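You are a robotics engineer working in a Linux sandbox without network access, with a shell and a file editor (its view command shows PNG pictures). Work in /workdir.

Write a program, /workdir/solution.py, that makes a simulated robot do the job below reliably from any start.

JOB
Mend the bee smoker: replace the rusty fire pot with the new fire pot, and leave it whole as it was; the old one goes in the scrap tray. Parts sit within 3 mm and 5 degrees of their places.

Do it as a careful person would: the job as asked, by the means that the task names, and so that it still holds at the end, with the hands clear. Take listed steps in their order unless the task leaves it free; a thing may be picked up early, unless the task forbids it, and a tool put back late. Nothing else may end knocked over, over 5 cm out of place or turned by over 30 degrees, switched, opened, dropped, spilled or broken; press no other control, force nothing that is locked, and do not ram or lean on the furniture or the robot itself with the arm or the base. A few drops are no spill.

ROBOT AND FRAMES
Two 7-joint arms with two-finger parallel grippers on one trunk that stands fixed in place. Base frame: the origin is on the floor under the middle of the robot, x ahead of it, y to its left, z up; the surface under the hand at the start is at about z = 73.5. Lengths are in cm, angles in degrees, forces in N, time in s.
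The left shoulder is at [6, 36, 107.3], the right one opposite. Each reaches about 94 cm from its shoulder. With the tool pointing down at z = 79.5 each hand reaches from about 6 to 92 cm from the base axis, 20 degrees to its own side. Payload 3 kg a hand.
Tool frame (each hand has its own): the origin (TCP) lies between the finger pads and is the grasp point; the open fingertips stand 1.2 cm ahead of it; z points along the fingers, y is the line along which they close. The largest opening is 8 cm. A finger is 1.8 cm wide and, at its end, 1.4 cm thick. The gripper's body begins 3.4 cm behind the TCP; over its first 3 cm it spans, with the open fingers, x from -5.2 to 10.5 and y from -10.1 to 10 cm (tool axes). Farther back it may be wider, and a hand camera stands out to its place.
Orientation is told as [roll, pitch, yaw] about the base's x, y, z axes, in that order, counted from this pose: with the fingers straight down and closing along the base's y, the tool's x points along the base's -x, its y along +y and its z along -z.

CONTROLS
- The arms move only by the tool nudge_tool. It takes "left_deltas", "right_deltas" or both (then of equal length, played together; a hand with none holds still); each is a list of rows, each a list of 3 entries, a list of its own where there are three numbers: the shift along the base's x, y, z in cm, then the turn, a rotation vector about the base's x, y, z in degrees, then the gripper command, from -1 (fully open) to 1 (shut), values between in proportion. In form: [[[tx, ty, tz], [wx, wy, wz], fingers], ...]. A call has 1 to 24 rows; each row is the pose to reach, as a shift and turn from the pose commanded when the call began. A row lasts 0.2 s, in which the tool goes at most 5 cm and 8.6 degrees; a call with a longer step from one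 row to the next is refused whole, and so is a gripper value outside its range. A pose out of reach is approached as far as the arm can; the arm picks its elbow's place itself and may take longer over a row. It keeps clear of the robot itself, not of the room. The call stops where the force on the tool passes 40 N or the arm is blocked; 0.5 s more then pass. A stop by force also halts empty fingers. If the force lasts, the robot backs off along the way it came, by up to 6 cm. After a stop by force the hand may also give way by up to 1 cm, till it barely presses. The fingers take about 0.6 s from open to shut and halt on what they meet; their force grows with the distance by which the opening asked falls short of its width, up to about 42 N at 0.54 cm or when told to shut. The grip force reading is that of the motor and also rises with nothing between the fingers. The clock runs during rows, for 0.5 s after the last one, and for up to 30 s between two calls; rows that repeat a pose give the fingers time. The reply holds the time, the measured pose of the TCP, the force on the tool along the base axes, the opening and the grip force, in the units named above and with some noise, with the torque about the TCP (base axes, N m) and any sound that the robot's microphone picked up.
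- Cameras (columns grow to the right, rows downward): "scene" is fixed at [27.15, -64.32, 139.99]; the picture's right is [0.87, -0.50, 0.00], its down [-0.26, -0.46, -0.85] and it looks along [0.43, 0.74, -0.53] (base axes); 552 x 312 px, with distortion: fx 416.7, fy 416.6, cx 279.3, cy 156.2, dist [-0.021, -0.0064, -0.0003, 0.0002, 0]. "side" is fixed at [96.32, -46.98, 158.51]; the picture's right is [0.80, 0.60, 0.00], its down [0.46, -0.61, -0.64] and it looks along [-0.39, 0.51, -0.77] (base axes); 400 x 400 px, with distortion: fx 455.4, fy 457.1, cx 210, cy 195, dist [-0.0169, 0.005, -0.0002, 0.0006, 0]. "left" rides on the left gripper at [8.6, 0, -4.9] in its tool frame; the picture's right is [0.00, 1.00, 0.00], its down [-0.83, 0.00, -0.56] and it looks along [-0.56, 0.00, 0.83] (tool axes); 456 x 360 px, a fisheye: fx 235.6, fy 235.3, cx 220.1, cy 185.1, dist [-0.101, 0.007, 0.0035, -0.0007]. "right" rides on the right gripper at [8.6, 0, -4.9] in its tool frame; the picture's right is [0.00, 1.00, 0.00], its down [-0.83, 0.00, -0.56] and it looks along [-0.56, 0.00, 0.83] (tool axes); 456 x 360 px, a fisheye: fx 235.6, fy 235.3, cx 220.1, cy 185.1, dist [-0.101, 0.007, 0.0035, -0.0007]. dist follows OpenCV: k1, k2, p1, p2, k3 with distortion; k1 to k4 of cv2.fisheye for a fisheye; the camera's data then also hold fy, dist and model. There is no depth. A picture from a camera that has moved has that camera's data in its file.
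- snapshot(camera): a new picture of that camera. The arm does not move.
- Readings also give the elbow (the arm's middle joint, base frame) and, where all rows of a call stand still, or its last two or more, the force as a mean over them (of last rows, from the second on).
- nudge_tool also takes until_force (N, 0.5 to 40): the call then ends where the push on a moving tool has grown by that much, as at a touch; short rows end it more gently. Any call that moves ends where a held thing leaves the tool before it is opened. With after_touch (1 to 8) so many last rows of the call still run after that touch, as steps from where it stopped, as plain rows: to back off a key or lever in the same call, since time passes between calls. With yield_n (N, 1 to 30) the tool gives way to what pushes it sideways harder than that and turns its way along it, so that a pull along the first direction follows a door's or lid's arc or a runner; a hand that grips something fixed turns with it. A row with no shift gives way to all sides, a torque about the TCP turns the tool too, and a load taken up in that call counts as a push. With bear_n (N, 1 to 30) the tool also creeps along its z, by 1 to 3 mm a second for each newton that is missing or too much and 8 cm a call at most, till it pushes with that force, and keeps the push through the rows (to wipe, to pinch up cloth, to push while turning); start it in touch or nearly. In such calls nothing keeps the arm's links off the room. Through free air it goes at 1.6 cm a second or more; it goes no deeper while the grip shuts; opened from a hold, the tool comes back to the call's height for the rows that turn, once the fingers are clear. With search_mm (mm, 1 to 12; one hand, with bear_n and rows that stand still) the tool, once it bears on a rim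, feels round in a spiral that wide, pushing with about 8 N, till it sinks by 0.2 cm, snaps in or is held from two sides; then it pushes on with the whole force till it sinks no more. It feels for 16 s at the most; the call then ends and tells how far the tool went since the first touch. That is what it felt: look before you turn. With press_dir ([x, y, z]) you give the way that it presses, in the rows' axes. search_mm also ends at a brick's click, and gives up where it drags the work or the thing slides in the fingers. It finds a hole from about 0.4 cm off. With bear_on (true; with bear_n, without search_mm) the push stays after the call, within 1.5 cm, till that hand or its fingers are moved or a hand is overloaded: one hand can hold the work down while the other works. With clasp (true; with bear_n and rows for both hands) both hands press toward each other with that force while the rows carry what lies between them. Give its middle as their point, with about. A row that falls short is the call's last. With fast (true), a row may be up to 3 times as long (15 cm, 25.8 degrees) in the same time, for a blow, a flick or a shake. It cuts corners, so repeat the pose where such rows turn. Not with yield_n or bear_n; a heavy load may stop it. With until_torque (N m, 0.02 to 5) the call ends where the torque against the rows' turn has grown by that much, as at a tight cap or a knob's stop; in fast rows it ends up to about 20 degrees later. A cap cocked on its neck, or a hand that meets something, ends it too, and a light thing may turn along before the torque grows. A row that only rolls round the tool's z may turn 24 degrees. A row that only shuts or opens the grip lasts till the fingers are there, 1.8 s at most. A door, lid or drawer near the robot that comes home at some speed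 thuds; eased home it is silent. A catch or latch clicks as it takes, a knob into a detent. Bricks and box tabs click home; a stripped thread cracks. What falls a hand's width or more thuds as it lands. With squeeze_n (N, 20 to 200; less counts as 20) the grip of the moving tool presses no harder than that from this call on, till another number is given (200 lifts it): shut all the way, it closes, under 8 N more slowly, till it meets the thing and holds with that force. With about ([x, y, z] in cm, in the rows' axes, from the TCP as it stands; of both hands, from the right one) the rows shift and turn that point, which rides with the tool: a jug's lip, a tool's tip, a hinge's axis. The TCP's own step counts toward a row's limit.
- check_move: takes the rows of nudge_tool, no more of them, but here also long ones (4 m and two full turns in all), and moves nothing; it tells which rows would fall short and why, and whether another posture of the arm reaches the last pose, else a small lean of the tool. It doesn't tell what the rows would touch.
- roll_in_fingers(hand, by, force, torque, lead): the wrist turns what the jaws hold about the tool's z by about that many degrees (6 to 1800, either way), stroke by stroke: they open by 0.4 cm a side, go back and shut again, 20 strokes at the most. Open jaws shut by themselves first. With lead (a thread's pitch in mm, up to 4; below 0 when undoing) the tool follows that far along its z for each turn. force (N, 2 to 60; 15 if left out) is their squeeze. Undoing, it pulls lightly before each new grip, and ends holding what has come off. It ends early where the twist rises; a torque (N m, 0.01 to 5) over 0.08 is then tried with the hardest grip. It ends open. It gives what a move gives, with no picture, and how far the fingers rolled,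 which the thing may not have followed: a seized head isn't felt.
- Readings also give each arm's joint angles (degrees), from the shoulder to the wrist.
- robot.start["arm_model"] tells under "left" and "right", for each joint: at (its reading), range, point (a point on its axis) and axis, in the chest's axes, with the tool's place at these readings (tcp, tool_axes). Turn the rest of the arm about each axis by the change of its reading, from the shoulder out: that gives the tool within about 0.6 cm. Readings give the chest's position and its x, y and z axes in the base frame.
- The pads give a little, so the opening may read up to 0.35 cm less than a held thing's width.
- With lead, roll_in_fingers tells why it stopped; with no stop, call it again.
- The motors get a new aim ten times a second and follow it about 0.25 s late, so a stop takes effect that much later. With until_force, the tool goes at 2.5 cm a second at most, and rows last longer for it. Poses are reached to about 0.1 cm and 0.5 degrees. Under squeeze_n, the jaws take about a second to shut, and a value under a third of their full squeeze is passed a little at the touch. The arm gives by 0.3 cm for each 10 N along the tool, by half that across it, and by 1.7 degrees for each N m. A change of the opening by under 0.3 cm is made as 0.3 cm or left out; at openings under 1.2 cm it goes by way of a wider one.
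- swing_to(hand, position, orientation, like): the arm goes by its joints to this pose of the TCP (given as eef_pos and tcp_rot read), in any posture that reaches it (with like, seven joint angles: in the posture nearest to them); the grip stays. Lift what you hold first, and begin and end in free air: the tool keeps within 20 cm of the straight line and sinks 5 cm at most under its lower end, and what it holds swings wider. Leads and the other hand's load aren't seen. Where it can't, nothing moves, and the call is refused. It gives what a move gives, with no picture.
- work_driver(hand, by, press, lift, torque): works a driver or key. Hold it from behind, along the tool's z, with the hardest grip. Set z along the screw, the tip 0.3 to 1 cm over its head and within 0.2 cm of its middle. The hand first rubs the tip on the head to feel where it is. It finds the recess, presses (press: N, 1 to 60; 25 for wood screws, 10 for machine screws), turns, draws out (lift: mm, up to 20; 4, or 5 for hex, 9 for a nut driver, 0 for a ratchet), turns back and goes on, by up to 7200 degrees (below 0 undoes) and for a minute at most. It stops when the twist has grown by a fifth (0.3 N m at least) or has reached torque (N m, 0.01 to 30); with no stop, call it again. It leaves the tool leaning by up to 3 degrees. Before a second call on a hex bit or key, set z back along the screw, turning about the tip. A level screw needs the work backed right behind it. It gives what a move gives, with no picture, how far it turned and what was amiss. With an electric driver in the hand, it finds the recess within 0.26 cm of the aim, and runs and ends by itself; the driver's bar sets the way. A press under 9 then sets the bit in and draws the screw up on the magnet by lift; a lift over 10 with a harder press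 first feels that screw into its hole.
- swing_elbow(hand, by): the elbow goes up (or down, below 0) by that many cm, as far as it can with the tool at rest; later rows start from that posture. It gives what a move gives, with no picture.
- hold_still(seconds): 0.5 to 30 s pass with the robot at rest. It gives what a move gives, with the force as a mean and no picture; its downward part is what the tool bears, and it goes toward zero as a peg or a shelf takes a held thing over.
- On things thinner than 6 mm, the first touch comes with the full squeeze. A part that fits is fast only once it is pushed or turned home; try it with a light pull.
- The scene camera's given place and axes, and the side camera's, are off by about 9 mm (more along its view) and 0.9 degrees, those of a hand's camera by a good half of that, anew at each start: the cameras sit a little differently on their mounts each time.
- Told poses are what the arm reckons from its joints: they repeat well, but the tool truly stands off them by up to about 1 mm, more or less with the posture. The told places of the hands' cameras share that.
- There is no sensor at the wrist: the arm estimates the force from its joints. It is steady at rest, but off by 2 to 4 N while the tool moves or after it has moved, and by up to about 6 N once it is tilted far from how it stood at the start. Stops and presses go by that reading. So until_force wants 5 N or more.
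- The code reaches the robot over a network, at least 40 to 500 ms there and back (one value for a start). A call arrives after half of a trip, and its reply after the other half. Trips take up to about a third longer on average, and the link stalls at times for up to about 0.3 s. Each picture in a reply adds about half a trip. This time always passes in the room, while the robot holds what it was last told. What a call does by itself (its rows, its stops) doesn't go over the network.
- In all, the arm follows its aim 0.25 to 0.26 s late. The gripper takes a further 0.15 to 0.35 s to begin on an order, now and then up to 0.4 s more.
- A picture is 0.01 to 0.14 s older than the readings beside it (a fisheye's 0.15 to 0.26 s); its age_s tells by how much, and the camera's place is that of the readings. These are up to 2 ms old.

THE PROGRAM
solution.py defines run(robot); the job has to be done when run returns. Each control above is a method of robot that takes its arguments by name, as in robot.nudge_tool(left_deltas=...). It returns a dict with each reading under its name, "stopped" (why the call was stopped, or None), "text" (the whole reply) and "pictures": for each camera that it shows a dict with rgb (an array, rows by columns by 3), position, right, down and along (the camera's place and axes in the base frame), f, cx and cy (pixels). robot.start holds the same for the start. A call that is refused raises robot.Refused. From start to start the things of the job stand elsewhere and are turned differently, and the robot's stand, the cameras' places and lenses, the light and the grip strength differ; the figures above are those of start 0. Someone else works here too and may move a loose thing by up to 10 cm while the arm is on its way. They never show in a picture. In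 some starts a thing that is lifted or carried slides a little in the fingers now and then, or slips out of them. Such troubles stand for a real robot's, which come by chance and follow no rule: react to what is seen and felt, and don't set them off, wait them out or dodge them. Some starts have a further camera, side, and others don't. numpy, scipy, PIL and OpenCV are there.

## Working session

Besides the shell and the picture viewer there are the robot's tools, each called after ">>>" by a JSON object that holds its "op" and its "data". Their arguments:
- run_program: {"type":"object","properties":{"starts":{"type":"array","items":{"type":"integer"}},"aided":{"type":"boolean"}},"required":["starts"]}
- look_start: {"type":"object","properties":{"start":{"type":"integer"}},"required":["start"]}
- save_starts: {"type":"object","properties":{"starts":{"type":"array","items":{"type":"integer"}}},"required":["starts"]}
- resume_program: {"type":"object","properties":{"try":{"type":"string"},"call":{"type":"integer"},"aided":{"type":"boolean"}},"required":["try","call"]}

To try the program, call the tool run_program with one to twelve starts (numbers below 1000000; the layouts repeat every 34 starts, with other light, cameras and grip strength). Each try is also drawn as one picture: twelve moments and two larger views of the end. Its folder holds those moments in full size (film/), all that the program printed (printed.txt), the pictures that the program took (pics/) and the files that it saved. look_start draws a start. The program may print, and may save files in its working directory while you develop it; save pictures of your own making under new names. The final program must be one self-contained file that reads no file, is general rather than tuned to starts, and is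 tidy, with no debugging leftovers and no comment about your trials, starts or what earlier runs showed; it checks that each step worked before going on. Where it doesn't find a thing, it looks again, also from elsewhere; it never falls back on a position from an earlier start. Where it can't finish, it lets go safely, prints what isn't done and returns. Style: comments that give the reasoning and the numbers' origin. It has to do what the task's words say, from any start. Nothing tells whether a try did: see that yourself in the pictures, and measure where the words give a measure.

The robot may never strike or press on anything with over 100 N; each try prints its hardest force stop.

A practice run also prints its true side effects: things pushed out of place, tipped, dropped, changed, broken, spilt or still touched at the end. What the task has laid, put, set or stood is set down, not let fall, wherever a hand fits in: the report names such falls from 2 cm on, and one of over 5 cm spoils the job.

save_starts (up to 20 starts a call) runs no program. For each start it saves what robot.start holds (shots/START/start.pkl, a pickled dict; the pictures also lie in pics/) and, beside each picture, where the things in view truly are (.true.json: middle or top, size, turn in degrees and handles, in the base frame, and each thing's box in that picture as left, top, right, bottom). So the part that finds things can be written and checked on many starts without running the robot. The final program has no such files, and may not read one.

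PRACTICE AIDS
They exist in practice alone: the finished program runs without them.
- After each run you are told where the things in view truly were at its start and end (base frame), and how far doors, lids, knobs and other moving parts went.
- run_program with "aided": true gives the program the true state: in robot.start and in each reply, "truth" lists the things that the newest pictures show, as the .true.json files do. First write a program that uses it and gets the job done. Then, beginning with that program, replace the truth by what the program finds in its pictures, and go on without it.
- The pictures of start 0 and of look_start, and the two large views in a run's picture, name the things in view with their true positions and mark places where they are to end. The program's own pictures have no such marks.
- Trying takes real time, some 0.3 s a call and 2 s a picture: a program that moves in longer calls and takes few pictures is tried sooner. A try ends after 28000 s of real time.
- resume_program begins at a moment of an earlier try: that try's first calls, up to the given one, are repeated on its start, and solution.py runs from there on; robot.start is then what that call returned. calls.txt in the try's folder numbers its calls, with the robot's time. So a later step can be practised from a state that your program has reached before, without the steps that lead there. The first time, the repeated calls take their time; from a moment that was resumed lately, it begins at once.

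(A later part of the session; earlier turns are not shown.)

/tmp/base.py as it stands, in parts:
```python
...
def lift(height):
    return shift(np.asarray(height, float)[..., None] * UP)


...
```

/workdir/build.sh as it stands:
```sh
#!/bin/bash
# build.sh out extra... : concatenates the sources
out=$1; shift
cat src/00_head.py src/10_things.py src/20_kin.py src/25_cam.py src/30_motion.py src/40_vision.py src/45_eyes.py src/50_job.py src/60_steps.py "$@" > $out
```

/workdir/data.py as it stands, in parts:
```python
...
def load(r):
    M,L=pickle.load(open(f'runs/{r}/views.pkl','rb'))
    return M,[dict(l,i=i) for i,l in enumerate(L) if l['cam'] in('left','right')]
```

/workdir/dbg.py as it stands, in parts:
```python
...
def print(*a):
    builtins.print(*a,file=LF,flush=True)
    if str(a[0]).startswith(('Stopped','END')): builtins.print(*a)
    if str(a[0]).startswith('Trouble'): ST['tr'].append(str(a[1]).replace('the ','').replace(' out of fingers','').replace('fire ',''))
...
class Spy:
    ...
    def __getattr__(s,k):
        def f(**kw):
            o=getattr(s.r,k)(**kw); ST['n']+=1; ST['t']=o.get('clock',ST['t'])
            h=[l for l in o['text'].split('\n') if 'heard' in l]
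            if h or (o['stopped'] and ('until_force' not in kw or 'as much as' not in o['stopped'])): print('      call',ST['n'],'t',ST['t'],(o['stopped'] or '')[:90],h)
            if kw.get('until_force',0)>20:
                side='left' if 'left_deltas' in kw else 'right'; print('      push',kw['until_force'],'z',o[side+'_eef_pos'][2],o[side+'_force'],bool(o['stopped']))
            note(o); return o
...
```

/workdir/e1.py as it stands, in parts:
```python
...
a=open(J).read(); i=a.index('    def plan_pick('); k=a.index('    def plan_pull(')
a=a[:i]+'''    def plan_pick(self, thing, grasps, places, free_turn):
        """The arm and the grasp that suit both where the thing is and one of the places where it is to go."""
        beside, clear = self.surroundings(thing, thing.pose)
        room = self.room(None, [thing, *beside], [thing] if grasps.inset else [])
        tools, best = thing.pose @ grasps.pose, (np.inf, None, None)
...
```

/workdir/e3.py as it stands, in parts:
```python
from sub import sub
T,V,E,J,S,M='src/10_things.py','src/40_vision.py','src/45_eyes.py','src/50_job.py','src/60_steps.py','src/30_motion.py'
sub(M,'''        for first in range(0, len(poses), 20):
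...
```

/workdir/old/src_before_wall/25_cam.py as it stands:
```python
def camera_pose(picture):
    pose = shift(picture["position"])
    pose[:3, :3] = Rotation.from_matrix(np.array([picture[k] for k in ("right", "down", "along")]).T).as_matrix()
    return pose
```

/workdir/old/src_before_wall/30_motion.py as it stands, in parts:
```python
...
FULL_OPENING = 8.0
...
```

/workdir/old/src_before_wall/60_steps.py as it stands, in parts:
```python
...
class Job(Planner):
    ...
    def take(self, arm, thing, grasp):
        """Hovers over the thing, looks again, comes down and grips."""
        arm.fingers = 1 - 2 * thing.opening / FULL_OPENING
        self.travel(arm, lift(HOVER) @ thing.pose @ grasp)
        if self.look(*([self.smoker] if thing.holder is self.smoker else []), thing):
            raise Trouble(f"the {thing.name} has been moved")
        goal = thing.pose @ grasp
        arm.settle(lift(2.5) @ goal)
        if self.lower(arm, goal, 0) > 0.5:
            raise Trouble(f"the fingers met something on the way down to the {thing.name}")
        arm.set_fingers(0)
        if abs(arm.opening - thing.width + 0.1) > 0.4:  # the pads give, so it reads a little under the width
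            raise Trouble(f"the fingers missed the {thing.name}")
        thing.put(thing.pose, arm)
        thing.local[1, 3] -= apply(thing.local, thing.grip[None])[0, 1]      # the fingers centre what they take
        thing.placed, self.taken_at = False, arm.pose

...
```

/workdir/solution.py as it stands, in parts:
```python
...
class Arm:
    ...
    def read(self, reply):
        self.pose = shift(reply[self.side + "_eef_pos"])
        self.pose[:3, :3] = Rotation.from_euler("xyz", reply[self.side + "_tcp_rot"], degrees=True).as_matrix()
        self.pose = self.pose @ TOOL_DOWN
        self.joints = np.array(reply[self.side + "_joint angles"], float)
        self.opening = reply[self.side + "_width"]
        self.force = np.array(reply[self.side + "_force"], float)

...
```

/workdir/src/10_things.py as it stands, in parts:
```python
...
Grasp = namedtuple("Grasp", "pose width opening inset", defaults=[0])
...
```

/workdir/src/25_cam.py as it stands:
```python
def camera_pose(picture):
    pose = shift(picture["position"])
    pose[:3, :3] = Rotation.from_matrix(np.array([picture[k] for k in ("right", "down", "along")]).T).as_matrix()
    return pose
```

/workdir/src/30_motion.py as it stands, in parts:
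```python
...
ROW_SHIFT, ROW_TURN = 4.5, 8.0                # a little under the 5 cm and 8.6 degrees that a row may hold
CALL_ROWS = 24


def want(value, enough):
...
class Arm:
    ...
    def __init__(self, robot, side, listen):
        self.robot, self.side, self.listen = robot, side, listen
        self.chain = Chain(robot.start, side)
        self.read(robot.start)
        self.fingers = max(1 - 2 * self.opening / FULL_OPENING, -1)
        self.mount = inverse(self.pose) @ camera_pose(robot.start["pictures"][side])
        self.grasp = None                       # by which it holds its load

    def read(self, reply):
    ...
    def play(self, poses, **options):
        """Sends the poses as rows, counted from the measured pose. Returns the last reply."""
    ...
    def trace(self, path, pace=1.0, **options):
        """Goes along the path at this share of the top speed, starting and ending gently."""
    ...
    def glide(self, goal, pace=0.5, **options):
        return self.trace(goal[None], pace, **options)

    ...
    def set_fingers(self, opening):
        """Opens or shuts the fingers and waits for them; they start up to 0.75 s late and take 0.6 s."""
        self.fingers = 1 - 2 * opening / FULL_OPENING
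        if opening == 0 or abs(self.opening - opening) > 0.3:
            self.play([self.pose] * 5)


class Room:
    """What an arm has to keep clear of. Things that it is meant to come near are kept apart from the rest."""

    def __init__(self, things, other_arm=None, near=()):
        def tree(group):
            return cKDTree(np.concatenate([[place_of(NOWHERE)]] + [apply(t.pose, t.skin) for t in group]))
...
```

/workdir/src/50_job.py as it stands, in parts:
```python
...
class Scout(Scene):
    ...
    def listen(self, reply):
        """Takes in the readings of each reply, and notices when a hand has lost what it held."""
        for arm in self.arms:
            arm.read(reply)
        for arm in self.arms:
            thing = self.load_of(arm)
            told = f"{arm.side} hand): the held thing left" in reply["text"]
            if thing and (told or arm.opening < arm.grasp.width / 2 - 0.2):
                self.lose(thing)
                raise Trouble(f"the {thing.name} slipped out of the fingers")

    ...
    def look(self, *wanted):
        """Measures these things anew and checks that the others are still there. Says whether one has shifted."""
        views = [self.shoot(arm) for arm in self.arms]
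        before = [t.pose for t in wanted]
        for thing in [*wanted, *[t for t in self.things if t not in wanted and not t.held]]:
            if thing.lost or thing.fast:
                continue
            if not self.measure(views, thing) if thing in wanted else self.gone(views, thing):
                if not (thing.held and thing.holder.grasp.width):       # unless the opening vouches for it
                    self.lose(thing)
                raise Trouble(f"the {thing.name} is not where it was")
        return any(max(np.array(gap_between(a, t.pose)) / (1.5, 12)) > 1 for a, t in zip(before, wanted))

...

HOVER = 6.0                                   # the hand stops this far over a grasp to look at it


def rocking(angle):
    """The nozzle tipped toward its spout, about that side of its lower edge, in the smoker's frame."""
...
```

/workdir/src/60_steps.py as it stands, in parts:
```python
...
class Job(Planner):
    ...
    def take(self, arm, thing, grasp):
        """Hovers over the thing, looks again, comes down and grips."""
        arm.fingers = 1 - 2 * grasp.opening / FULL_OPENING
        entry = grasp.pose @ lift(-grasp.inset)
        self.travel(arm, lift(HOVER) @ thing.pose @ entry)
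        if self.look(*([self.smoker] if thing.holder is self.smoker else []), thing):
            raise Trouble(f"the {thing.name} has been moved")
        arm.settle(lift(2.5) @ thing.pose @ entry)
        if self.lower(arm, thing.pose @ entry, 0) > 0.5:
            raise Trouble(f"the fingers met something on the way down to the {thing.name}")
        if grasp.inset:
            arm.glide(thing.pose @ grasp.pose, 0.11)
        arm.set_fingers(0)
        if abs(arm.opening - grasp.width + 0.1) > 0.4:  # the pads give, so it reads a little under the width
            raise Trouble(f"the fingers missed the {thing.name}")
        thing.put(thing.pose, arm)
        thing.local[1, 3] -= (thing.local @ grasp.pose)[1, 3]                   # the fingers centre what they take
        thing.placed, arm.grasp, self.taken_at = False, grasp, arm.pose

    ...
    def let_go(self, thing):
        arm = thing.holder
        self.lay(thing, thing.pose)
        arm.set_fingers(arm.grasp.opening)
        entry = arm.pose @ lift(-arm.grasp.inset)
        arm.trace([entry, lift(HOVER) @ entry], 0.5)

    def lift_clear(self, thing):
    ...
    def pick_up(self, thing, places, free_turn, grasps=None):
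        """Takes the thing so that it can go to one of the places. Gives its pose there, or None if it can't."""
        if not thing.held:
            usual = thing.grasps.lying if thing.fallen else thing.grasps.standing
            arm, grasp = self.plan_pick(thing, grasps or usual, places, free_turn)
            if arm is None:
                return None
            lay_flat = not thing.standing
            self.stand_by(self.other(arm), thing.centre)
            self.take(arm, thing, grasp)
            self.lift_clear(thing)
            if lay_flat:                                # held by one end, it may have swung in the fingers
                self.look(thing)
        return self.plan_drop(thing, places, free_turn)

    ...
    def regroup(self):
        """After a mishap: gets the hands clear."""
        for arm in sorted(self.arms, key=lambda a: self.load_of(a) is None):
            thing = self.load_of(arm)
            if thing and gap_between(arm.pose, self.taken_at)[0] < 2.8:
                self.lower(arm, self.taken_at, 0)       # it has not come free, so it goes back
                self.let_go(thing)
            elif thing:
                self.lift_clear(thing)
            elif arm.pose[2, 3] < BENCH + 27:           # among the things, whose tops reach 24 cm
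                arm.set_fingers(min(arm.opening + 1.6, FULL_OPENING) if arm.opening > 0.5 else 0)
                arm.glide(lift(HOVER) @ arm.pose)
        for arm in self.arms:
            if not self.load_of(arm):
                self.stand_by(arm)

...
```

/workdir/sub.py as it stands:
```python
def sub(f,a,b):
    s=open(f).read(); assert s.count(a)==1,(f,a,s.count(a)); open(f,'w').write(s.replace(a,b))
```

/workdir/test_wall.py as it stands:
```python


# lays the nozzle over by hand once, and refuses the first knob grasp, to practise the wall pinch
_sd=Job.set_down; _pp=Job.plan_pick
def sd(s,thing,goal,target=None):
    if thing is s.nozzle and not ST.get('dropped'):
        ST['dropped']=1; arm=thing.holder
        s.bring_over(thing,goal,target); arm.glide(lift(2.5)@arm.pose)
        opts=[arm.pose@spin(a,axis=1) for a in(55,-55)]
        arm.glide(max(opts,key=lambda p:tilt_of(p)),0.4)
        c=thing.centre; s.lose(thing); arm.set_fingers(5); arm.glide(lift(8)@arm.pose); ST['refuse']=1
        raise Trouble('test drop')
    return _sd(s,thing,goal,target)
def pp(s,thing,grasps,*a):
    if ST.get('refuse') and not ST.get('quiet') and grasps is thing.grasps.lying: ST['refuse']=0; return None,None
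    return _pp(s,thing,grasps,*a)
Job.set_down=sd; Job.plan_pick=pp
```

```bash
cd /workdir && cat > e4.py <<'EOF'
from sub import sub
T,V,E,J,S,M='src/10_things.py','src/40_vision.py','src/45_eyes.py','src/50_job.py','src/60_steps.py','src/30_motion.py'
sub(J,"arm.grasp.width / 2 - 0.2)","arm.grasp.width / 2)")
sub(J,'''                if not (thing.held and thing.holder.grasp.width):       # unless the opening vouches for it
''','''                if not thing.held:
''')
sub(S,'''        if abs(arm.opening - grasp.width + 0.1) > 0.4:  # the pads give, so it reads a little under the width
''','''        if abs(arm.opening - grasp.width + 0.1) > min(grasp.width / 2, 0.4):    # the pads give by about 0.1 cm
''')
sub(S,'''        arm.fingers = 1 - 2 * grasp.opening / FULL_OPENING
''','''        arm.grasp, arm.fingers = grasp, 1 - 2 * grasp.opening / FULL_OPENING
''')
sub(S,"thing.placed, arm.grasp, self.taken_at = False, grasp, arm.pose","thing.placed, self.taken_at = False, arm.pose")
sub(S,'''        arm.set_fingers(arm.grasp.opening)
        entry = arm.pose @ lift(-arm.grasp.inset)
        arm.trace([entry, lift(HOVER) @ entry], 0.5)
''','''        arm.back_out(arm.grasp.opening)
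''')
sub(S,'''                arm.set_fingers(min(arm.opening + 1.6, FULL_OPENING) if arm.opening > 0.5 else 0)
                arm.glide(lift(HOVER) @ arm.pose)
''','''                arm.back_out(min(arm.opening + 1.6, FULL_OPENING) if arm.opening > 0.15 else 0)
''')
sub(M,'''        self.grasp = None                       # by which it holds its load
''','''        self.grasp = Grasp(None, 0, 0)          # the latest that it went for
''')
sub(M,'''            self.play([self.pose] * 5)
''','''            self.play([self.pose] * 5)

    def back_out(self, opening):
        """Sets the fingers and leaves a grasp by the way that leads to it."""
        self.set_fingers(opening)
        entry = self.pose @ lift(-self.grasp.inset)
        self.trace([entry, lift(HOVER) @ entry], 0.5)
''')
sub(J,'''HOVER = 6.0                                   # the hand stops this far over a grasp to look at it


''','')
sub(M,'''CALL_ROWS = 24
''','''CALL_ROWS = 24
HOVER = 6.0                                   # the hand stops this far over a grasp to look at it
''')
EOF
python e4.py; python - <<'EOF'
import pickle,glob,numpy as np
o=[]
for f in glob.glob('/workdir/runs/027*/views.pkl'):
    M,L=pickle.load(open(f,'rb'))
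    o+=[a['opening'] for l in L for a in l['arms'].values() if a['opening']<1]
print(np.unique(np.round(o,2),return_counts=True))
EOF
```

```text
(array([0.]), array([72]))
```

View /workdir/runs/030_start113/film.png

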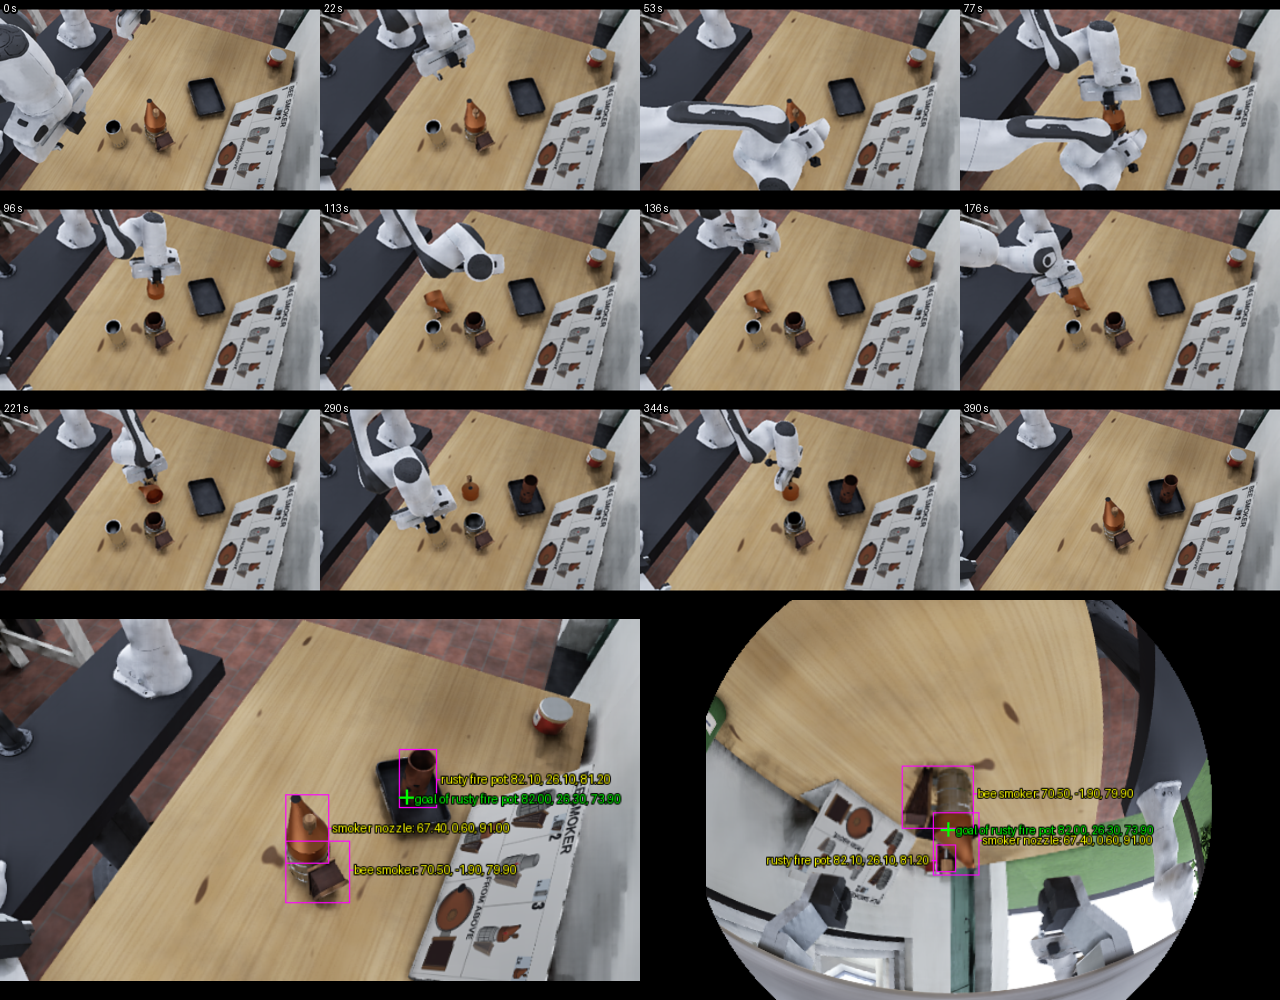

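```bash
cd /workdir && ./build.sh solution.py dbg.py test_wall.py && python -c "import ast;ast.parse(open('solution.py').read())"
```

```text
(no output)
```

>>> {"op": "run_program", "data": {"starts": [110,102,128,105,107,112,115,117], "aided": true}}

```text
start 110: the program ran to its end; ended at 380 s after 165 calls; force stops 0; side effects: none; picture: runs/031_start110/film.png
truly, at the start (base frame, cm): bee smoker middle [79.6, -4.7, 79.9], turned -72.0 degrees; new fire pot middle [63.5, -23.0, 80.7], turned -141.0 degrees; smoker nozzle middle [78.4, -0.9, 91.0], turned -72.0 degrees; porch scrap top [71.3, 20.7, 73.9], turned -106.0 degrees; scrap tray middle [71.3, 20.7, 75.0], turned -106.0 degrees
truly, at the end (base frame, cm): bee smoker middle [79.6, -4.2, 79.9], turned -72.0 degrees; new fire pot middle [78.5, -1.0, 81.2], turned -126.0 degrees; smoker nozzle middle [78.3, -0.4, 91.0], turned -72.0 degrees; rusty fire pot middle [71.3, 20.8, 81.2], turned -61.0 degrees; porch scrap top [71.3, 20.7, 73.9], turned -106.0 degrees
END nozzle [ 0.08 -0.06  0.  ] yaw 0.0 tilt 0 cpu 98 ['nozzle slipped', 'nozzle slipped']

start 102: the program ran to its end; ended at 673 s after 269 calls; force stops 0; side effects: none; picture: runs/031_start102/film.png
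truly, at the start (base frame, cm): bee smoker middle [73.9, -18.1, 79.9], turned -97.0 degrees; new fire pot middle [63.5, -19.2, 80.7], turned -79.0 degrees; smoker nozzle middle [74.4, -14.1, 91.0], turned -97.0 degrees; porch scrap top [66.8, 19.1, 73.9], turned -102.0 degrees; scrap tray middle [66.8, 19.1, 75.0], turned -102.0 degrees
truly, at the end (base frame, cm): bee smoker middle [73.9, -17.8, 79.9], turned -98.0 degrees; new fire pot middle [74.5, -14.3, 81.2], turned -81.0 degrees; smoker nozzle middle [74.4, -13.8, 91.0], turned -97.0 degrees; rusty fire pot middle [66.8, 19.0, 81.2], turned -73.0 degrees; porch scrap top [66.8, 19.1, 73.9], turned -102.0 degrees
END nozzle [ 0.07 -0.06  0.  ] yaw 1.0 tilt 0 cpu 234 ['test drop', 'nozzle has been moved', 'fingers met something on way down to nozzle', 'fingers met something on way down to nozzle', 'fingers met something on way down to nozzle', 'fingers met something on way down to nozzle']

start 128: the program ran to its end; ended at 416 s after 167 calls; force stops 0; side effects: none; picture: runs/031_start128/film.png
truly, at the start (base frame, cm): bee smoker middle [80.6, -16.9, 79.9], turned -83.0 degrees; new fire pot middle [61.7, -33.4, 80.7], turned -114.0 degrees; smoker nozzle middle [80.1, -12.9, 91.0], turned -83.0 degrees; porch scrap top [59.4, 8.0, 73.9], turned -114.0 degrees; scrap tray middle [59.4, 8.0, 75.0], turned -114.0 degrees
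truly, at the end (base frame, cm): bee smoker middle [80.6, -16.7, 79.9], turned -83.0 degrees; new fire pot middle [80.2, -13.2, 81.2], turned -100.0 degrees; smoker nozzle middle [80.1, -12.7, 91.0], turned -82.0 degrees; rusty fire pot middle [59.4, 8.0, 81.2], turned -54.0 degrees; porch scrap top [59.4, 8.0, 73.9], turned -114.0 degrees
END nozzle [ 0.07 -0.01  0.  ] yaw 1.0 tilt 0 cpu 96 ['test drop']

start 105: the program ran to its end; ended at 502 s after 183 calls; force stops 0; side effects: none; picture: runs/031_start105/film.png
truly, at the start (base frame, cm): bee smoker middle [73.5, -18.7, 79.9], turned -160.0 degrees; new fire pot middle [75.1, -38.4, 80.7], turned -151.0 degrees; smoker nozzle middle [77.3, -17.4, 91.0], turned -160.0 degrees; porch scrap top [62.7, 6.0, 73.9], turned -65.0 degrees; scrap tray middle [62.7, 6.0, 75.0], turned -65.0 degrees
truly, at the end (base frame, cm): bee smoker middle [74.9, -18.5, 79.9], turned -159.0 degrees; new fire pot middle [78.1, -17.3, 81.2], turned -139.0 degrees; smoker nozzle middle [78.7, -17.0, 91.0], turned -159.0 degrees; rusty fire pot middle [62.7, 5.9, 81.2], turned -141.0 degrees; porch scrap top [62.7, 6.0, 73.9], turned -65.0 degrees
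END nozzle [ 0.01 -0.04  0.  ] yaw 0.0 tilt 0 cpu 148 ['test drop', 'nozzle has been moved', 'no way to move nozzle']

start 107: the program ran to its end; ended at 443 s after 185 calls; force stops 0; side effects: none; picture: runs/031_start107/film.png
truly, at the start (base frame, cm): bee smoker middle [69.9, -18.9, 79.9], turned -111.0 degrees; new fire pot middle [84.6, -33.3, 80.7], turned -51.0 degrees; smoker nozzle middle [71.4, -15.1, 91.0], turned -111.0 degrees; porch scrap top [68.6, 9.6, 73.9], turned -67.0 degrees; scrap tray middle [68.6, 9.6, 75.0], turned -67.0 degrees
truly, at the end (base frame, cm): bee smoker middle [70.3, -17.9, 79.9], turned -111.0 degrees; new fire pot middle [71.6, -14.6, 81.2], turned -32.0 degrees; smoker nozzle middle [71.8, -14.2, 91.0], turned -110.0 degrees; rusty fire pot middle [68.6, 9.5, 81.2], turned -97.0 degrees; porch scrap top [68.6, 9.6, 73.9], turned -67.0 degrees
END nozzle [0.11 0.07 0.  ] yaw 1.0 tilt 0 cpu 119 ['test drop', 'fingers met something on way down to nozzle', 'nozzle slipped']

start 112: the program ran to its end; ended at 363 s after 154 calls; force stops 0; side effects: none; picture: runs/031_start112/film.png
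truly, at the start (base frame, cm): bee smoker middle [72.8, -2.5, 79.9], turned -68.0 degrees; new fire pot middle [77.3, -23.3, 80.7], turned -106.0 degrees; smoker nozzle middle [71.3, 1.3, 91.0], turned -68.0 degrees; porch scrap top [65.0, 18.6, 73.9], turned -101.0 degrees; scrap tray middle [65.0, 18.6, 75.0], turned -101.0 degrees
truly, at the end (base frame, cm): bee smoker middle [72.6, -1.6, 79.9], turned -67.0 degrees; new fire pot middle [71.2, 1.7, 81.2], turned -95.0 degrees; smoker nozzle middle [71.1, 2.0, 91.1], turned -67.0 degrees; rusty fire pot middle [65.1, 18.7, 81.2], turned -56.0 degrees; porch scrap top [65.0, 18.6, 73.9], turned -101.0 degrees; scrap tray middle [65.0, 18.6, 75.0], turned -101.0 degrees
END nozzle [0.2  0.03 0.1 ] yaw 0.0 tilt 1 cpu 95 ['test drop', 'no way to move nozzle']

start 115: the program ran to its end; ended at 397 s after 177 calls; force stops 0; side effects: none; picture: runs/031_start115/film.png
truly, at the start (base frame, cm): bee smoker middle [74.9, -15.1, 79.9], turned -162.0 degrees; new fire pot middle [58.6, -24.2, 80.7], turned -57.0 degrees; smoker nozzle middle [78.7, -13.9, 91.0], turned -162.0 degrees; porch scrap top [71.7, 13.7, 73.9], turned -94.0 degrees; scrap tray middle [71.7, 13.7, 75.0], turned -94.0 degrees
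truly, at the end (base frame, cm): bee smoker middle [75.4, -15.3, 79.9], turned -161.0 degrees; new fire pot middle [78.9, -14.2, 81.2], turned -62.0 degrees; smoker nozzle middle [79.2, -14.0, 91.0], turned -161.0 degrees; rusty fire pot middle [71.7, 13.6, 81.2], turned -140.0 degrees; porch scrap top [71.7, 13.7, 73.9], turned -94.0 degrees
END nozzle [0.08 0.01 0.  ] yaw 0.0 tilt 0 cpu 97 ['test drop']

start 117: the program ran to its end; ended at 448 s after 181 calls; force stops 0; side effects: none; picture: runs/031_start117/film.png
truly, at the start (base frame, cm): bee smoker middle [70.9, -9.0, 79.9], turned -89.0 degrees; new fire pot middle [77.6, -27.0, 80.7], turned 48.0 degrees; smoker nozzle middle [70.8, -4.9, 91.0], turned -89.0 degrees; porch scrap top [62.5, 12.0, 73.9], turned -109.0 degrees; scrap tray middle [62.5, 12.0, 75.0], turned -109.0 degrees
truly, at the end (base frame, cm): bee smoker middle [71.1, -7.5, 79.9], turned -89.0 degrees; new fire pot middle [71.0, -3.9, 81.2], turned 70.0 degrees; smoker nozzle middle [71.0, -3.5, 91.0], turned -90.0 degrees; rusty fire pot middle [62.5, 11.9, 81.2], turned -81.0 degrees; porch scrap top [62.5, 12.0, 73.9], turned -109.0 degrees; scrap tray middle [62.5, 12.0, 75.0], turned -109.0 degrees
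END nozzle [ 0.1  -0.03  0.  ] yaw -1.0 tilt 0 cpu 128 ['test drop', 'no way to move nozzle']
```

```bash
cd /workdir && for s in 102 105 107 112 117; do echo == $s; grep -v "locate leaflet\|locate rusty" runs/031_start$s/log.txt | cut -c1-150 | sed -n '/test drop/,/scrap_old/p' | head -90; done
```

```text
== 102
Trouble: test drop
regroup  [call 45 t 111 view 18]
find nozzle [call 48 t 119 view 18]
      locate nozzle 1.00 share 0.92 col 0.70 n 63 [78.5 -2.7 76.3] 116
      locate nozzle 1.18 share 0.87 col 0.81 n 168 [79.  -2.9 76.5] 111
   found nozzle [79.   -2.94 76.48] tilt 111
      locate nozzle 1.18 share 0.89 col 0.83 n 114 [79.1 -2.7 76.5] 111
park nozzle [call 56 t 134 view 24]
   lies 12
   pick nozzle left (135, 0.5)
   shut 0.44
      OFF look view 27 nozzle held [ 0.19  0.07 -0.18] yaw 0 tilt 111 believed 111.5
park nozzle [call 85 t 218 view 34]
   pick nozzle left (90, 2.28)
Trouble: the nozzle has been moved
regroup  [call 89 t 233 view 36]
park nozzle [call 94 t 245 view 38]
   pick nozzle left (90, 2.28)
   lower 2.43
Trouble: the fingers met something on the way down to the nozzle
regroup  [call 99 t 263 view 40]
      OFF look view 41 nozzle  [ 0.25 -0.09  0.04] yaw 0 tilt 112 believed 111.5
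park nozzle [call 104 t 272 view 42]
   pick nozzle left (90, 2.28)
   lower 2.29
Trouble: the fingers met something on the way down to the nozzle
regroup  [call 109 t 290 view 44]
      OFF look view 45 nozzle  [ 0.26 -0.03  0.04] yaw 0 tilt 112 believed 111.5
park nozzle [call 114 t 297 view 46]
   pick nozzle left (90, 2.28)
   lower 2.33
Trouble: the fingers met something on the way down to the nozzle
regroup  [call 119 t 315 view 48]
      OFF look view 49 nozzle  [ 0.21 -0.14  0.04] yaw 0 tilt 112 believed 111.5
park nozzle [call 124 t 323 view 50]
   pick nozzle left (90, 2.28)
   lower 2.28
Trouble: the fingers met something on the way down to the nozzle
regroup  [call 131 t 344 view 52]
park nozzle [call 136 t 351 view 54]
   pick nozzle left (90, 2.28)
   lower 2.31
Trouble: the fingers met something on the way down to the nozzle
regroup  [call 143 t 372 view 56]
      OFF look view 57 nozzle  [-2.21  0.62  0.75] yaw 0 tilt 112 believed 128.7
park nozzle [call 148 t 380 view 58]
   pick nozzle None None
   lies 12
   pick nozzle right (135, 0.5)
      OFF look view 59 nozzle  [-0.17  0.1   0.9 ] yaw 0 tilt 112 believed 120.0
Trouble: the nozzle has been moved
regroup  [call 152 t 403 view 60]
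      locate new fire pot 0.69 share 0.68 col 0.19 n 144 [ 63.4 -19.2  80.8] 0
      OFF look view 61 nozzle  [-2.32  1.9   1.12] yaw 0 tilt 112 believed 146.2
park nozzle [call 157 t 415 view 62]
   pick nozzle None None
   lies 0
Trouble: no way to move the nozzle
regroup  [call 157 t 415 view 62]
find nozzle [call 157 t 415 view 62]
      locate nozzle 0.98 share 0.80 col 0.73 n 108 [53.1 -2.2 76. ] 132
      locate nozzle 1.03 share 0.74 col 0.71 n 211 [50.7 -1.2 76.5] 112
   found nozzle [50.68 -1.19 76.45] tilt 112
      locate nozzle 0.86 share 0.65 col 0.69 n 150 [53.5 -2.6 75.3] 136
      OFF look view 67 scrap tray  [ 0.23 -0.14  0.01] yaw -0.0 tilt 0 believed 0.0
park nozzle [call 165 t 448 view 68]
   pick nozzle left (90, 2.28)
   lower 2.39
Trouble: the fingers met something on the way down to the nozzle
regroup  [call 171 t 472 view 70]
park nozzle [call 176 t 480 view 72]
   pick nozzle right (90, 2.28)
      locate nozzle 0.63 share 0.59 col 0.32 n 141 [53.8 -9.9 75.3] 108
   lower 0.31
scrap_old_pot  [call 198 t 530 view 80]
END nozzle [ 0.07 -0.06  0.  ] yaw 1.0 tilt 0 cpu 234 ['test drop', 'nozzle has been moved', 'fingers met something on way down to nozzle', 'fingers m
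== 105
Trouble: test drop
regroup  [call 48 t 144 view 18]
find nozzle [call 52 t 156 view 18]
      locate nozzle 0.93 share 0.69 col 0.78 n 121 [ 50.9 -28.4  74.5] 147
      locate nozzle 1.14 share 0.84 col 0.75 n 210 [ 50.  -24.8  76.5] 111
   found nozzle [ 49.96 -24.78  76.46] tilt 111
      locate nozzle 0.90 share 0.82 col 0.46 n 144 [ 50.1 -24.6  76.2] 110
park nozzle [call 60 t 172 view 24]
   lies 12
   pick nozzle right (135, 0.5)
   shut 0.45
      OFF look view 27 nozzle held [ 0.05 -0.29 -0.07] yaw 0 tilt 111 believed 110.6
      OFF look view 29 nozzle held [-0.15 -0.17 -0.12] yaw 0 tilt 112 believed 110.8
      OFF look view 31 nozzle  [-2.11  0.98  0.27] yaw 0 tilt 112 believed 115.2
park nozzle [call 80 t 234 view 32]
   pick nozzle None None
   lies 12
   pick nozzle right (135, 0.5)
      OFF look view 33 nozzle  [-0.15  0.02  0.36] yaw 0 tilt 112 believed 118.4
Trouble: the nozzle has been moved
regroup  [call 83 t 250 view 34]
      OFF look view 35 nozzle  [-1.1   3.52  1.84] yaw 0 tilt 112 believed 161.6
park nozzle [call 88 t 263 view 36]
   pick nozzle None None
   lies 0
Trouble: no way to move the nozzle
regroup  [call 88 t 263 view 36]
find nozzle [call 88 t 263 view 36]
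      locate nozzle 1.05 share 0.85 col 0.72 n 124 [ 55.1 -24.1  75. ] 155
      locate nozzle 1.17 share 0.86 col 0.76 n 212 [ 53.9 -21.1  76.5] 111
   found nozzle [ 53.89 -21.1   76.47] tilt 111
      locate nozzle 1.00 share 0.81 col 0.68 n 140 [ 54.7 -24.2  74.9] 160
park nozzle [call 96 t 294 view 42]
   pick nozzle right (90, 2.28)
      locate nozzle 0.67 share 0.61 col 0.37 n 151 [ 51.2 -30.9  77. ] 78
      OFF look view 45 nozzle held [0.04 0.05 0.07] yaw 0 tilt 112 believed 110.0
scrap_old_pot  [call 116 t 349 view 50]
END nozzle [ 0.01 -0.04  0.  ] yaw 0.0 tilt 0 cpu 148 ['test drop', 'nozzle has been moved', 'no way to move nozzle']
== 107
Trouble: test drop
regroup  [call 46 t 116 view 18]
find nozzle [call 50 t 127 view 18]
      locate nozzle 1.08 share 0.90 col 0.61 n 124 [ 59.2 -11.5  76.5] 112
      locate nozzle 1.27 share 0.93 col 0.85 n 204 [ 59.3 -11.5  76.4] 112
   found nozzle [ 59.29 -11.54  76.45] tilt 112
      locate nozzle 1.23 share 0.95 col 0.77 n 148 [ 59.2 -11.4  76.5] 112
park nozzle [call 58 t 141 view 24]
   lies 12
   pick nozzle right (135, 0.5)
   shut 0.43
park nozzle [call 77 t 200 view 32]
   pick nozzle right (90, 2.28)
   lower 2.39
Trouble: the fingers met something on the way down to the nozzle
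regroup  [call 83 t 219 view 34]
park nozzle [call 88 t 227 view 36]
   pick nozzle right (90, 2.28)
      OFF look view 39 nozzle held [ 0.01  0.06 -0.08] yaw 0 tilt 112 believed 109.4
      call 101 t 264.9 stopped in row 11 (right hand): the held thing left the tool; the commanded pose is now th []
Trouble: the nozzle slipped out of the fingers
regroup  [call 101 t 265 view 40]
   shut 0.0
find nozzle [call 104 t 274 view 40]
      locate nozzle 0.92 share 0.82 col 0.40 n 143 [55.6 -8.9 79.5] 0
      locate nozzle 1.03 share 0.85 col 0.49 n 239 [55.6 -8.8 79.5] 0
   found nozzle [55.61 -8.79 79.5 ] tilt 0
      OFF look view 45 rusty fire pot  [-0.12 -0.22 -0.04] yaw 0 tilt 0 believed 0.0
      OFF look view 45 new fire pot  [ 0.62 -0.1  -0.05] yaw 0 tilt 0 believed 0.0
scrap_old_pot  [call 112 t 287 view 46]
END nozzle [0.11 0.07 0.  ] yaw 1.0 tilt 0 cpu 119 ['test drop', 'fingers met something on way down to nozzle', 'nozzle slipped']
== 112
Trouble: test drop
regroup  [call 45 t 108 view 18]
find nozzle [call 48 t 116 view 18]
      locate nozzle 1.01 share 0.87 col 0.75 n 71 [84.  26.9 74.7] 143
      locate nozzle 1.27 share 0.92 col 0.85 n 225 [80.3 30.3 76.5] 112
   found nozzle [80.28 30.32 76.46] tilt 112
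      locate nozzle 1.11 share 0.90 col 0.76 n 138 [80.4 30.2 76.3] 109
park nozzle [call 56 t 131 view 24]
   lies 12
   pick nozzle None None
Trouble: no way to move the nozzle
regroup  [call 56 t 131 view 24]
find nozzle [call 58 t 155 view 24]
      locate nozzle 0.99 share 0.82 col 0.74 n 90 [81.3 29.3 75.4] 130
      locate nozzle 1.23 share 0.91 col 0.80 n 215 [80.3 30.3 76.5] 111
   found nozzle [80.29 30.29 76.48] tilt 111
      locate nozzle 1.15 share 0.94 col 0.76 n 133 [80.5 30.2 76.2] 109
park nozzle [call 66 t 171 view 30]
   pick nozzle left (90, 2.28)
      locate nozzle 0.69 share 0.48 col 0.61 n 159 [85.4 27.2 76.3] 110
scrap_old_pot  [call 87 t 220 view 38]
END nozzle [0.2  0.03 0.1 ] yaw 0.0 tilt 1 cpu 95 ['test drop', 'no way to move nozzle']
== 117
Trouble: test drop
regroup  [call 46 t 118 view 18]
find nozzle [call 49 t 125 view 18]
      locate nozzle 1.18 share 0.94 col 0.77 n 109 [71.8 24.7 76.5] 111
      locate nozzle 1.27 share 0.93 col 0.86 n 200 [72.1 24.8 76.5] 111
   found nozzle [72.05 24.83 76.45] tilt 111
      locate nozzle 1.17 share 0.90 col 0.77 n 142 [72.  24.8 76.5] 111
park nozzle [call 57 t 141 view 24]
   lies 12
   pick nozzle left (135, 0.5)
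      OFF look view 25 nozzle  [-0.95  0.19  0.06] yaw 0 tilt 112 believed 111.4
   shut 0.48
      OFF look view 27 nozzle held [-0.34  0.18 -0.19] yaw 0 tilt 112 believed 109.6
      OFF look view 33 nozzle  [-1.2  0.3  0.5] yaw 0 tilt 112 believed 119.5
park nozzle [call 81 t 207 view 34]
   pick nozzle None None
   lies 0
Trouble: no way to move the nozzle
regroup  [call 81 t 207 view 34]
find nozzle [call 85 t 238 view 34]
      locate nozzle 1.16 share 0.94 col 0.80 n 121 [ 54.  -20.8  76.1] 117
      locate nozzle 1.25 share 0.90 col 0.86 n 209 [ 53.9 -21.2  76.5] 111
   found nozzle [ 53.95 -21.22  76.47] tilt 111
      locate nozzle 1.17 share 0.90 col 0.75 n 142 [ 54.  -21.1  76.5] 111
park nozzle [call 93 t 253 view 40]
   pick nozzle right (90, 2.28)
scrap_old_pot  [call 112 t 298 view 48]
END nozzle [ 0.1  -0.03  0.  ] yaw -1.0 tilt 0 cpu 128 ['test drop', 'no way to move nozzle']
```

```bash
cd /workdir && python - <<'EOF'
from sub import sub
sub('dbg.py',"            if kw.get('until_force',0)>20:","            if ST.get('verbose') and 'until_force' in kw: print('      uf',o['text'][:900].replace('\\n',' | '))\n            if kw.get('until_force',0)>20:")
EOF
python mkres.py 031_start102 94 "ST['verbose']=1; Job.regroup=lambda s:1/0"
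```

```text
(no output)
```

>>> {"op": "resume_program", "data": {"try": "031_start102", "call": 94, "aided": true}}

```text
start 102: the program crashed; ended at 264 s after 8 calls; force stops 0; side effects: none; picture: runs/032_start102/film.png
truly, at the start (base frame, cm): bee smoker middle [73.9, -18.1, 79.9], turned -97.0 degrees; new fire pot middle [63.5, -19.2, 80.7], turned -79.0 degrees; smoker nozzle middle [74.4, -14.1, 91.0], turned -97.0 degrees; porch scrap top [66.8, 19.1, 73.9], turned -102.0 degrees; scrap tray middle [66.8, 19.1, 75.0], turned -102.0 degrees
truly, at the end (base frame, cm): bee smoker middle [74.0, -17.9, 79.9], turned -97.0 degrees; new fire pot middle [63.5, -19.2, 80.7], turned -79.0 degrees; smoker nozzle middle [49.7, -1.5, 76.5], turned -139.0 degrees; rusty fire pot middle [74.4, -14.4, 81.1], turned -97.0 degrees; porch scrap top [66.8, 19.1, 73.9], turned -102.0 degrees; scrap tray middle [66.8, 19.1, 75.0], turned -102.0 degrees
END nozzle [ -9.2  -26.22 -14.5 ] yaw -42.0 tilt 112 cpu 7 ['fingers met something on way down to nozzle']
Traceback (most recent call last):
  File "solution.py", line 1665, in run
    try: _run(Spy(robot))
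         ~~~~^^^^^^^^^^^^
  File "solution.py", line 1580, in run
    job.work()
    ~~~~~~~~^^
  File "solution.py", line 1540, in work
    self.regroup()
    ~~~~~~~~~~~~^^
  File "solution.py", line 1703, in <lambda>
    ST['dropped']=1; ST['verbose']=1; Job.regroup=lambda s:1/0
                                                           ~^~
ZeroDivisionError: division by zero
```

```bash
cd /workdir && cat runs/032_start102/log.txt | cut -c1-1000 | head -20; ls runs/032_start102/film
```

```text
park nozzle [call 95 t 247 view 0]
   pick nozzle left (90, 2.28)
      uf clock: 263.7 | left_eef_pos: [45.4, 0.78, 77.5] | left_tcp_rot: [-5.7, -21.7, -46.5] | left_force: [-0.3, -1.4, -1.1] | left_wrist_torque: [0.11, 0.07, 0.12] | left_width: 3.85 | left_grip_force: 0.1 | left_joint angles: [17.5, 35.5, 32.6, 130.2, 74.2, -11.1, -82.0] | left_elbow: [27.61, 24.51, 129.01] | right_eef_pos: [48.38, -36.34, 109.2] | right_tcp_rot: [0.2, -25.7, 73.1] | right_force: [0.6, 1.0, 0.8] | right_wrist_torque: [-0.15, 0.17, -0.2] | right_width: 7.99 | right_grip_force: 0.1 | right_joint angles: [-48.4, -29.3, 34.0, 141.0, 44.4, 71.4, -108.9] | right_elbow: [3.09, -25.79, 138.21] | left joints allow a turn about the tool's z of: [350.0, -290.0] | chest position: [-0.01, -0.01, 107.3] | chest axes: [[1.0, 0.0, 0.0001], [0.0, 1.0, -0.0001], [-0.0001, 0.0001, 1.0]] | stopped in row 3 (left hand): the force on the tool changed by as much as was asked; the commanded pose now lies on the row's line, as far along as
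   lower 2.38
Trouble: the fingers met something on the way down to the nozzle
END nozzle [ -9.2  -26.22 -14.5 ] yaw -42.0 tilt 112 cpu 7 ['fingers met something on way down to nozzle']
00_0s.png
01_17s.png
02_39s.png
03_61s.png
04_78s.png
05_94s.png
06_113s.png
07_128s.png
08_172s.png
09_195s.png
10_239s.png
11_264s.png
```

```bash
cd /workdir && python - <<'EOF'
import pickle,glob,numpy as np,collections
for pat in('02[67]','031'):
  d=collections.defaultdict(list)
  for f in glob.glob(f'/workdir/runs/{pat}*/views.pkl'):
    M,L=pickle.load(open(f,'rb')); m=collections.defaultdict(lambda:999)
    for l in L:
        for a in l['arms'].values(): m[l['tag']]=min(m[l['tag']],a['joints'][5])
    for k,v in m.items(): d[k].append(round(v))
  for k,v in d.items(): print(pat,k,sorted(v))
EOF
```

```text
02[67] start [60, 60, 60, 60, 61, 61, 62, 62, 62, 63, 64, 64, 65, 65, 65, 66, 68, 68, 69, 70, 71, 71, 72, 72]
02[67] survey [35, 35, 35, 35, 35, 36, 36, 36, 36, 36, 36, 36, 37, 37, 37, 37, 38, 38, 38, 39, 39, 41, 41, 42]
02[67] take_nozzle_off [-12, -4, 2, 26, 27, 35, 36, 39, 39, 42, 45, 45, 46, 46, 50, 50, 51, 53, 53, 54, 56, 58, 61, 68]
02[67] park [-6, 14, 16, 18, 22, 25, 27, 29, 30, 35, 36, 37, 39, 42, 43, 45, 50, 52, 54, 58, 58, 58, 60, 67]
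02[67] scrap_old_pot [-1, 38, 38, 41, 42, 42, 43, 44, 44, 46, 47, 47, 47, 50, 51, 51, 52, 56, 56, 57, 58, 59, 62]
02[67] fit_new_pot [0, 2, 6, 8, 11, 11, 12, 14, 14, 15, 16, 16, 18, 19, 28, 29, 29, 32, 32, 33, 33, 41, 48]
02[67] put_nozzle_on [-2, 2, 4, 6, 6, 8, 8, 10, 12, 12, 12, 13, 15, 15, 15, 17, 18, 19, 27, 29, 30, 32, 33]
02[67] find [49, 50, 52, 52, 52, 53, 54, 54, 57, 59]
02[67] regroup [50, 51, 52, 53, 54, 58, 59]
031 start [60, 62, 63, 64, 65, 66, 71, 72]
031 survey [36, 37, 37, 37, 38, 38, 39, 41]
031 take_nozzle_off [-5, 27, 32, 37, 39, 42, 45, 51]
031 park [-17, -4, 7, 8, 13, 14, 16, 27]
031 find [48, 48, 48, 50, 50, 52, 54, 58]
031 scrap_old_pot [40, 47, 50, 51, 53, 54, 65, 74]
031 fit_new_pot [8, 18, 21, 26, 29, 29, 34, 57]
031 put_nozzle_on [-3, 6, 9, 12, 21, 23, 26, 54]
031 regroup [50, 54, 69]
```

```bash
cd /workdir && python - <<'EOF'
import pickle,glob,numpy as np
for f in sorted(glob.glob('/workdir/runs/02[2678]*/views.pkl')+glob.glob('/workdir/runs/031*/views.pkl')):
    M,L=pickle.load(open(f,'rb')); V=[l for l in L if l['tag']=='take_nozzle_off']
    if len(V)<6: continue
    l=V[-3]
    for s,a in l['arms'].items():
        if a['opening']<0.1:
            P=a['pose']; p=P[:3,3]+0.6*P[:3,2]; q=np.linalg.inv(l['things']['smoker'][0])@np.append(p,1)
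            print(f.split('/')[3][:13],round(q[2]-13.35,2),'x',round(q[0],1),'j6',round(a['joints'][5]),end=' | ')
EOF
```

```text
022_start14 0.65 x 7.3 j6 24 | 022_start16 0.69 x 7.3 j6 46 | 022_start17 5.96 x 7.3 j6 56 | 022_start18 0.73 x 7.3 j6 84 | 022_start20 0.72 x 7.3 j6 67 | 022_start21 0.41 x 7.3 j6 26 | 022_start22 0.68 x 7.3 j6 99 | 022_start23 0.7 x 7.3 j6 49 | 022_start24 0.68 x 7.4 j6 57 | 022_start31 0.79 x 7.3 j6 80 | 022_start32 0.65 x 7.3 j6 78 | 022_start33 0.22 x 8.3 j6 15 | 026_start102 0.76 x 7.3 j6 56 | 026_start103 0.13 x 7.3 j6 2 | 026_start105 0.68 x 7.3 j6 -4 | 026_start106 0.14 x 7.3 j6 50 | 026_start107 0.58 x 7.3 j6 49 | 026_start109 0.65 x 7.4 j6 70 | 026_start113 0.58 x 7.4 j6 51 | 026_start127 0.68 x 7.3 j6 62 | 026_start128 0.65 x 7.4 j6 72 | 026_start129 0.69 x 7.4 j6 66 | 026_start17 0.73 x 7.3 j6 65 | 026_start24 0.72 x 7.3 j6 53 | 027_start104 0.71 x 7.3 j6 76 | 027_start108 0.72 x 7.3 j6 55 | 027_start110 0.76 x 7.3 j6 58 | 027_start111 0.67 x 7.4 j6 68 | 027_start112 0.76 x 7.3 j6 37 | 027_start114 0.62 x 7.3 j6 61 | 027_start115 0.69 x 7.3 j6 -12 | 027_start116 0.75 x 7.3 j6 26 | 027_start117 0.71 x 7.4 j6 43 | 027_start118 0.66 x 7.3 j6 46 | 027_start119 0.75 x 7.3 j6 63 | 027_start120 0.76 x 7.3 j6 79 | 028_start102 0.78 x 7.3 j6 56 | 028_start110 0.76 x 7.3 j6 57 | 028_start113 0.61 x 7.4 j6 51 | 028_start128 0.66 x 7.3 j6 72 | 031_start102 0.76 x 7.3 j6 55 | 031_start105 0.68 x 7.3 j6 -5 | 031_start107 0.61 x 7.3 j6 48 | 031_start110 0.73 x 7.3 j6 57 | 031_start112 0.77 x 7.3 j6 37 | 031_start115 0.72 x 7.4 j6 34 | 031_start117 0.73 x 7.4 j6 43 | 031_start128 0.66 x 7.3 j6 72 | 
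```

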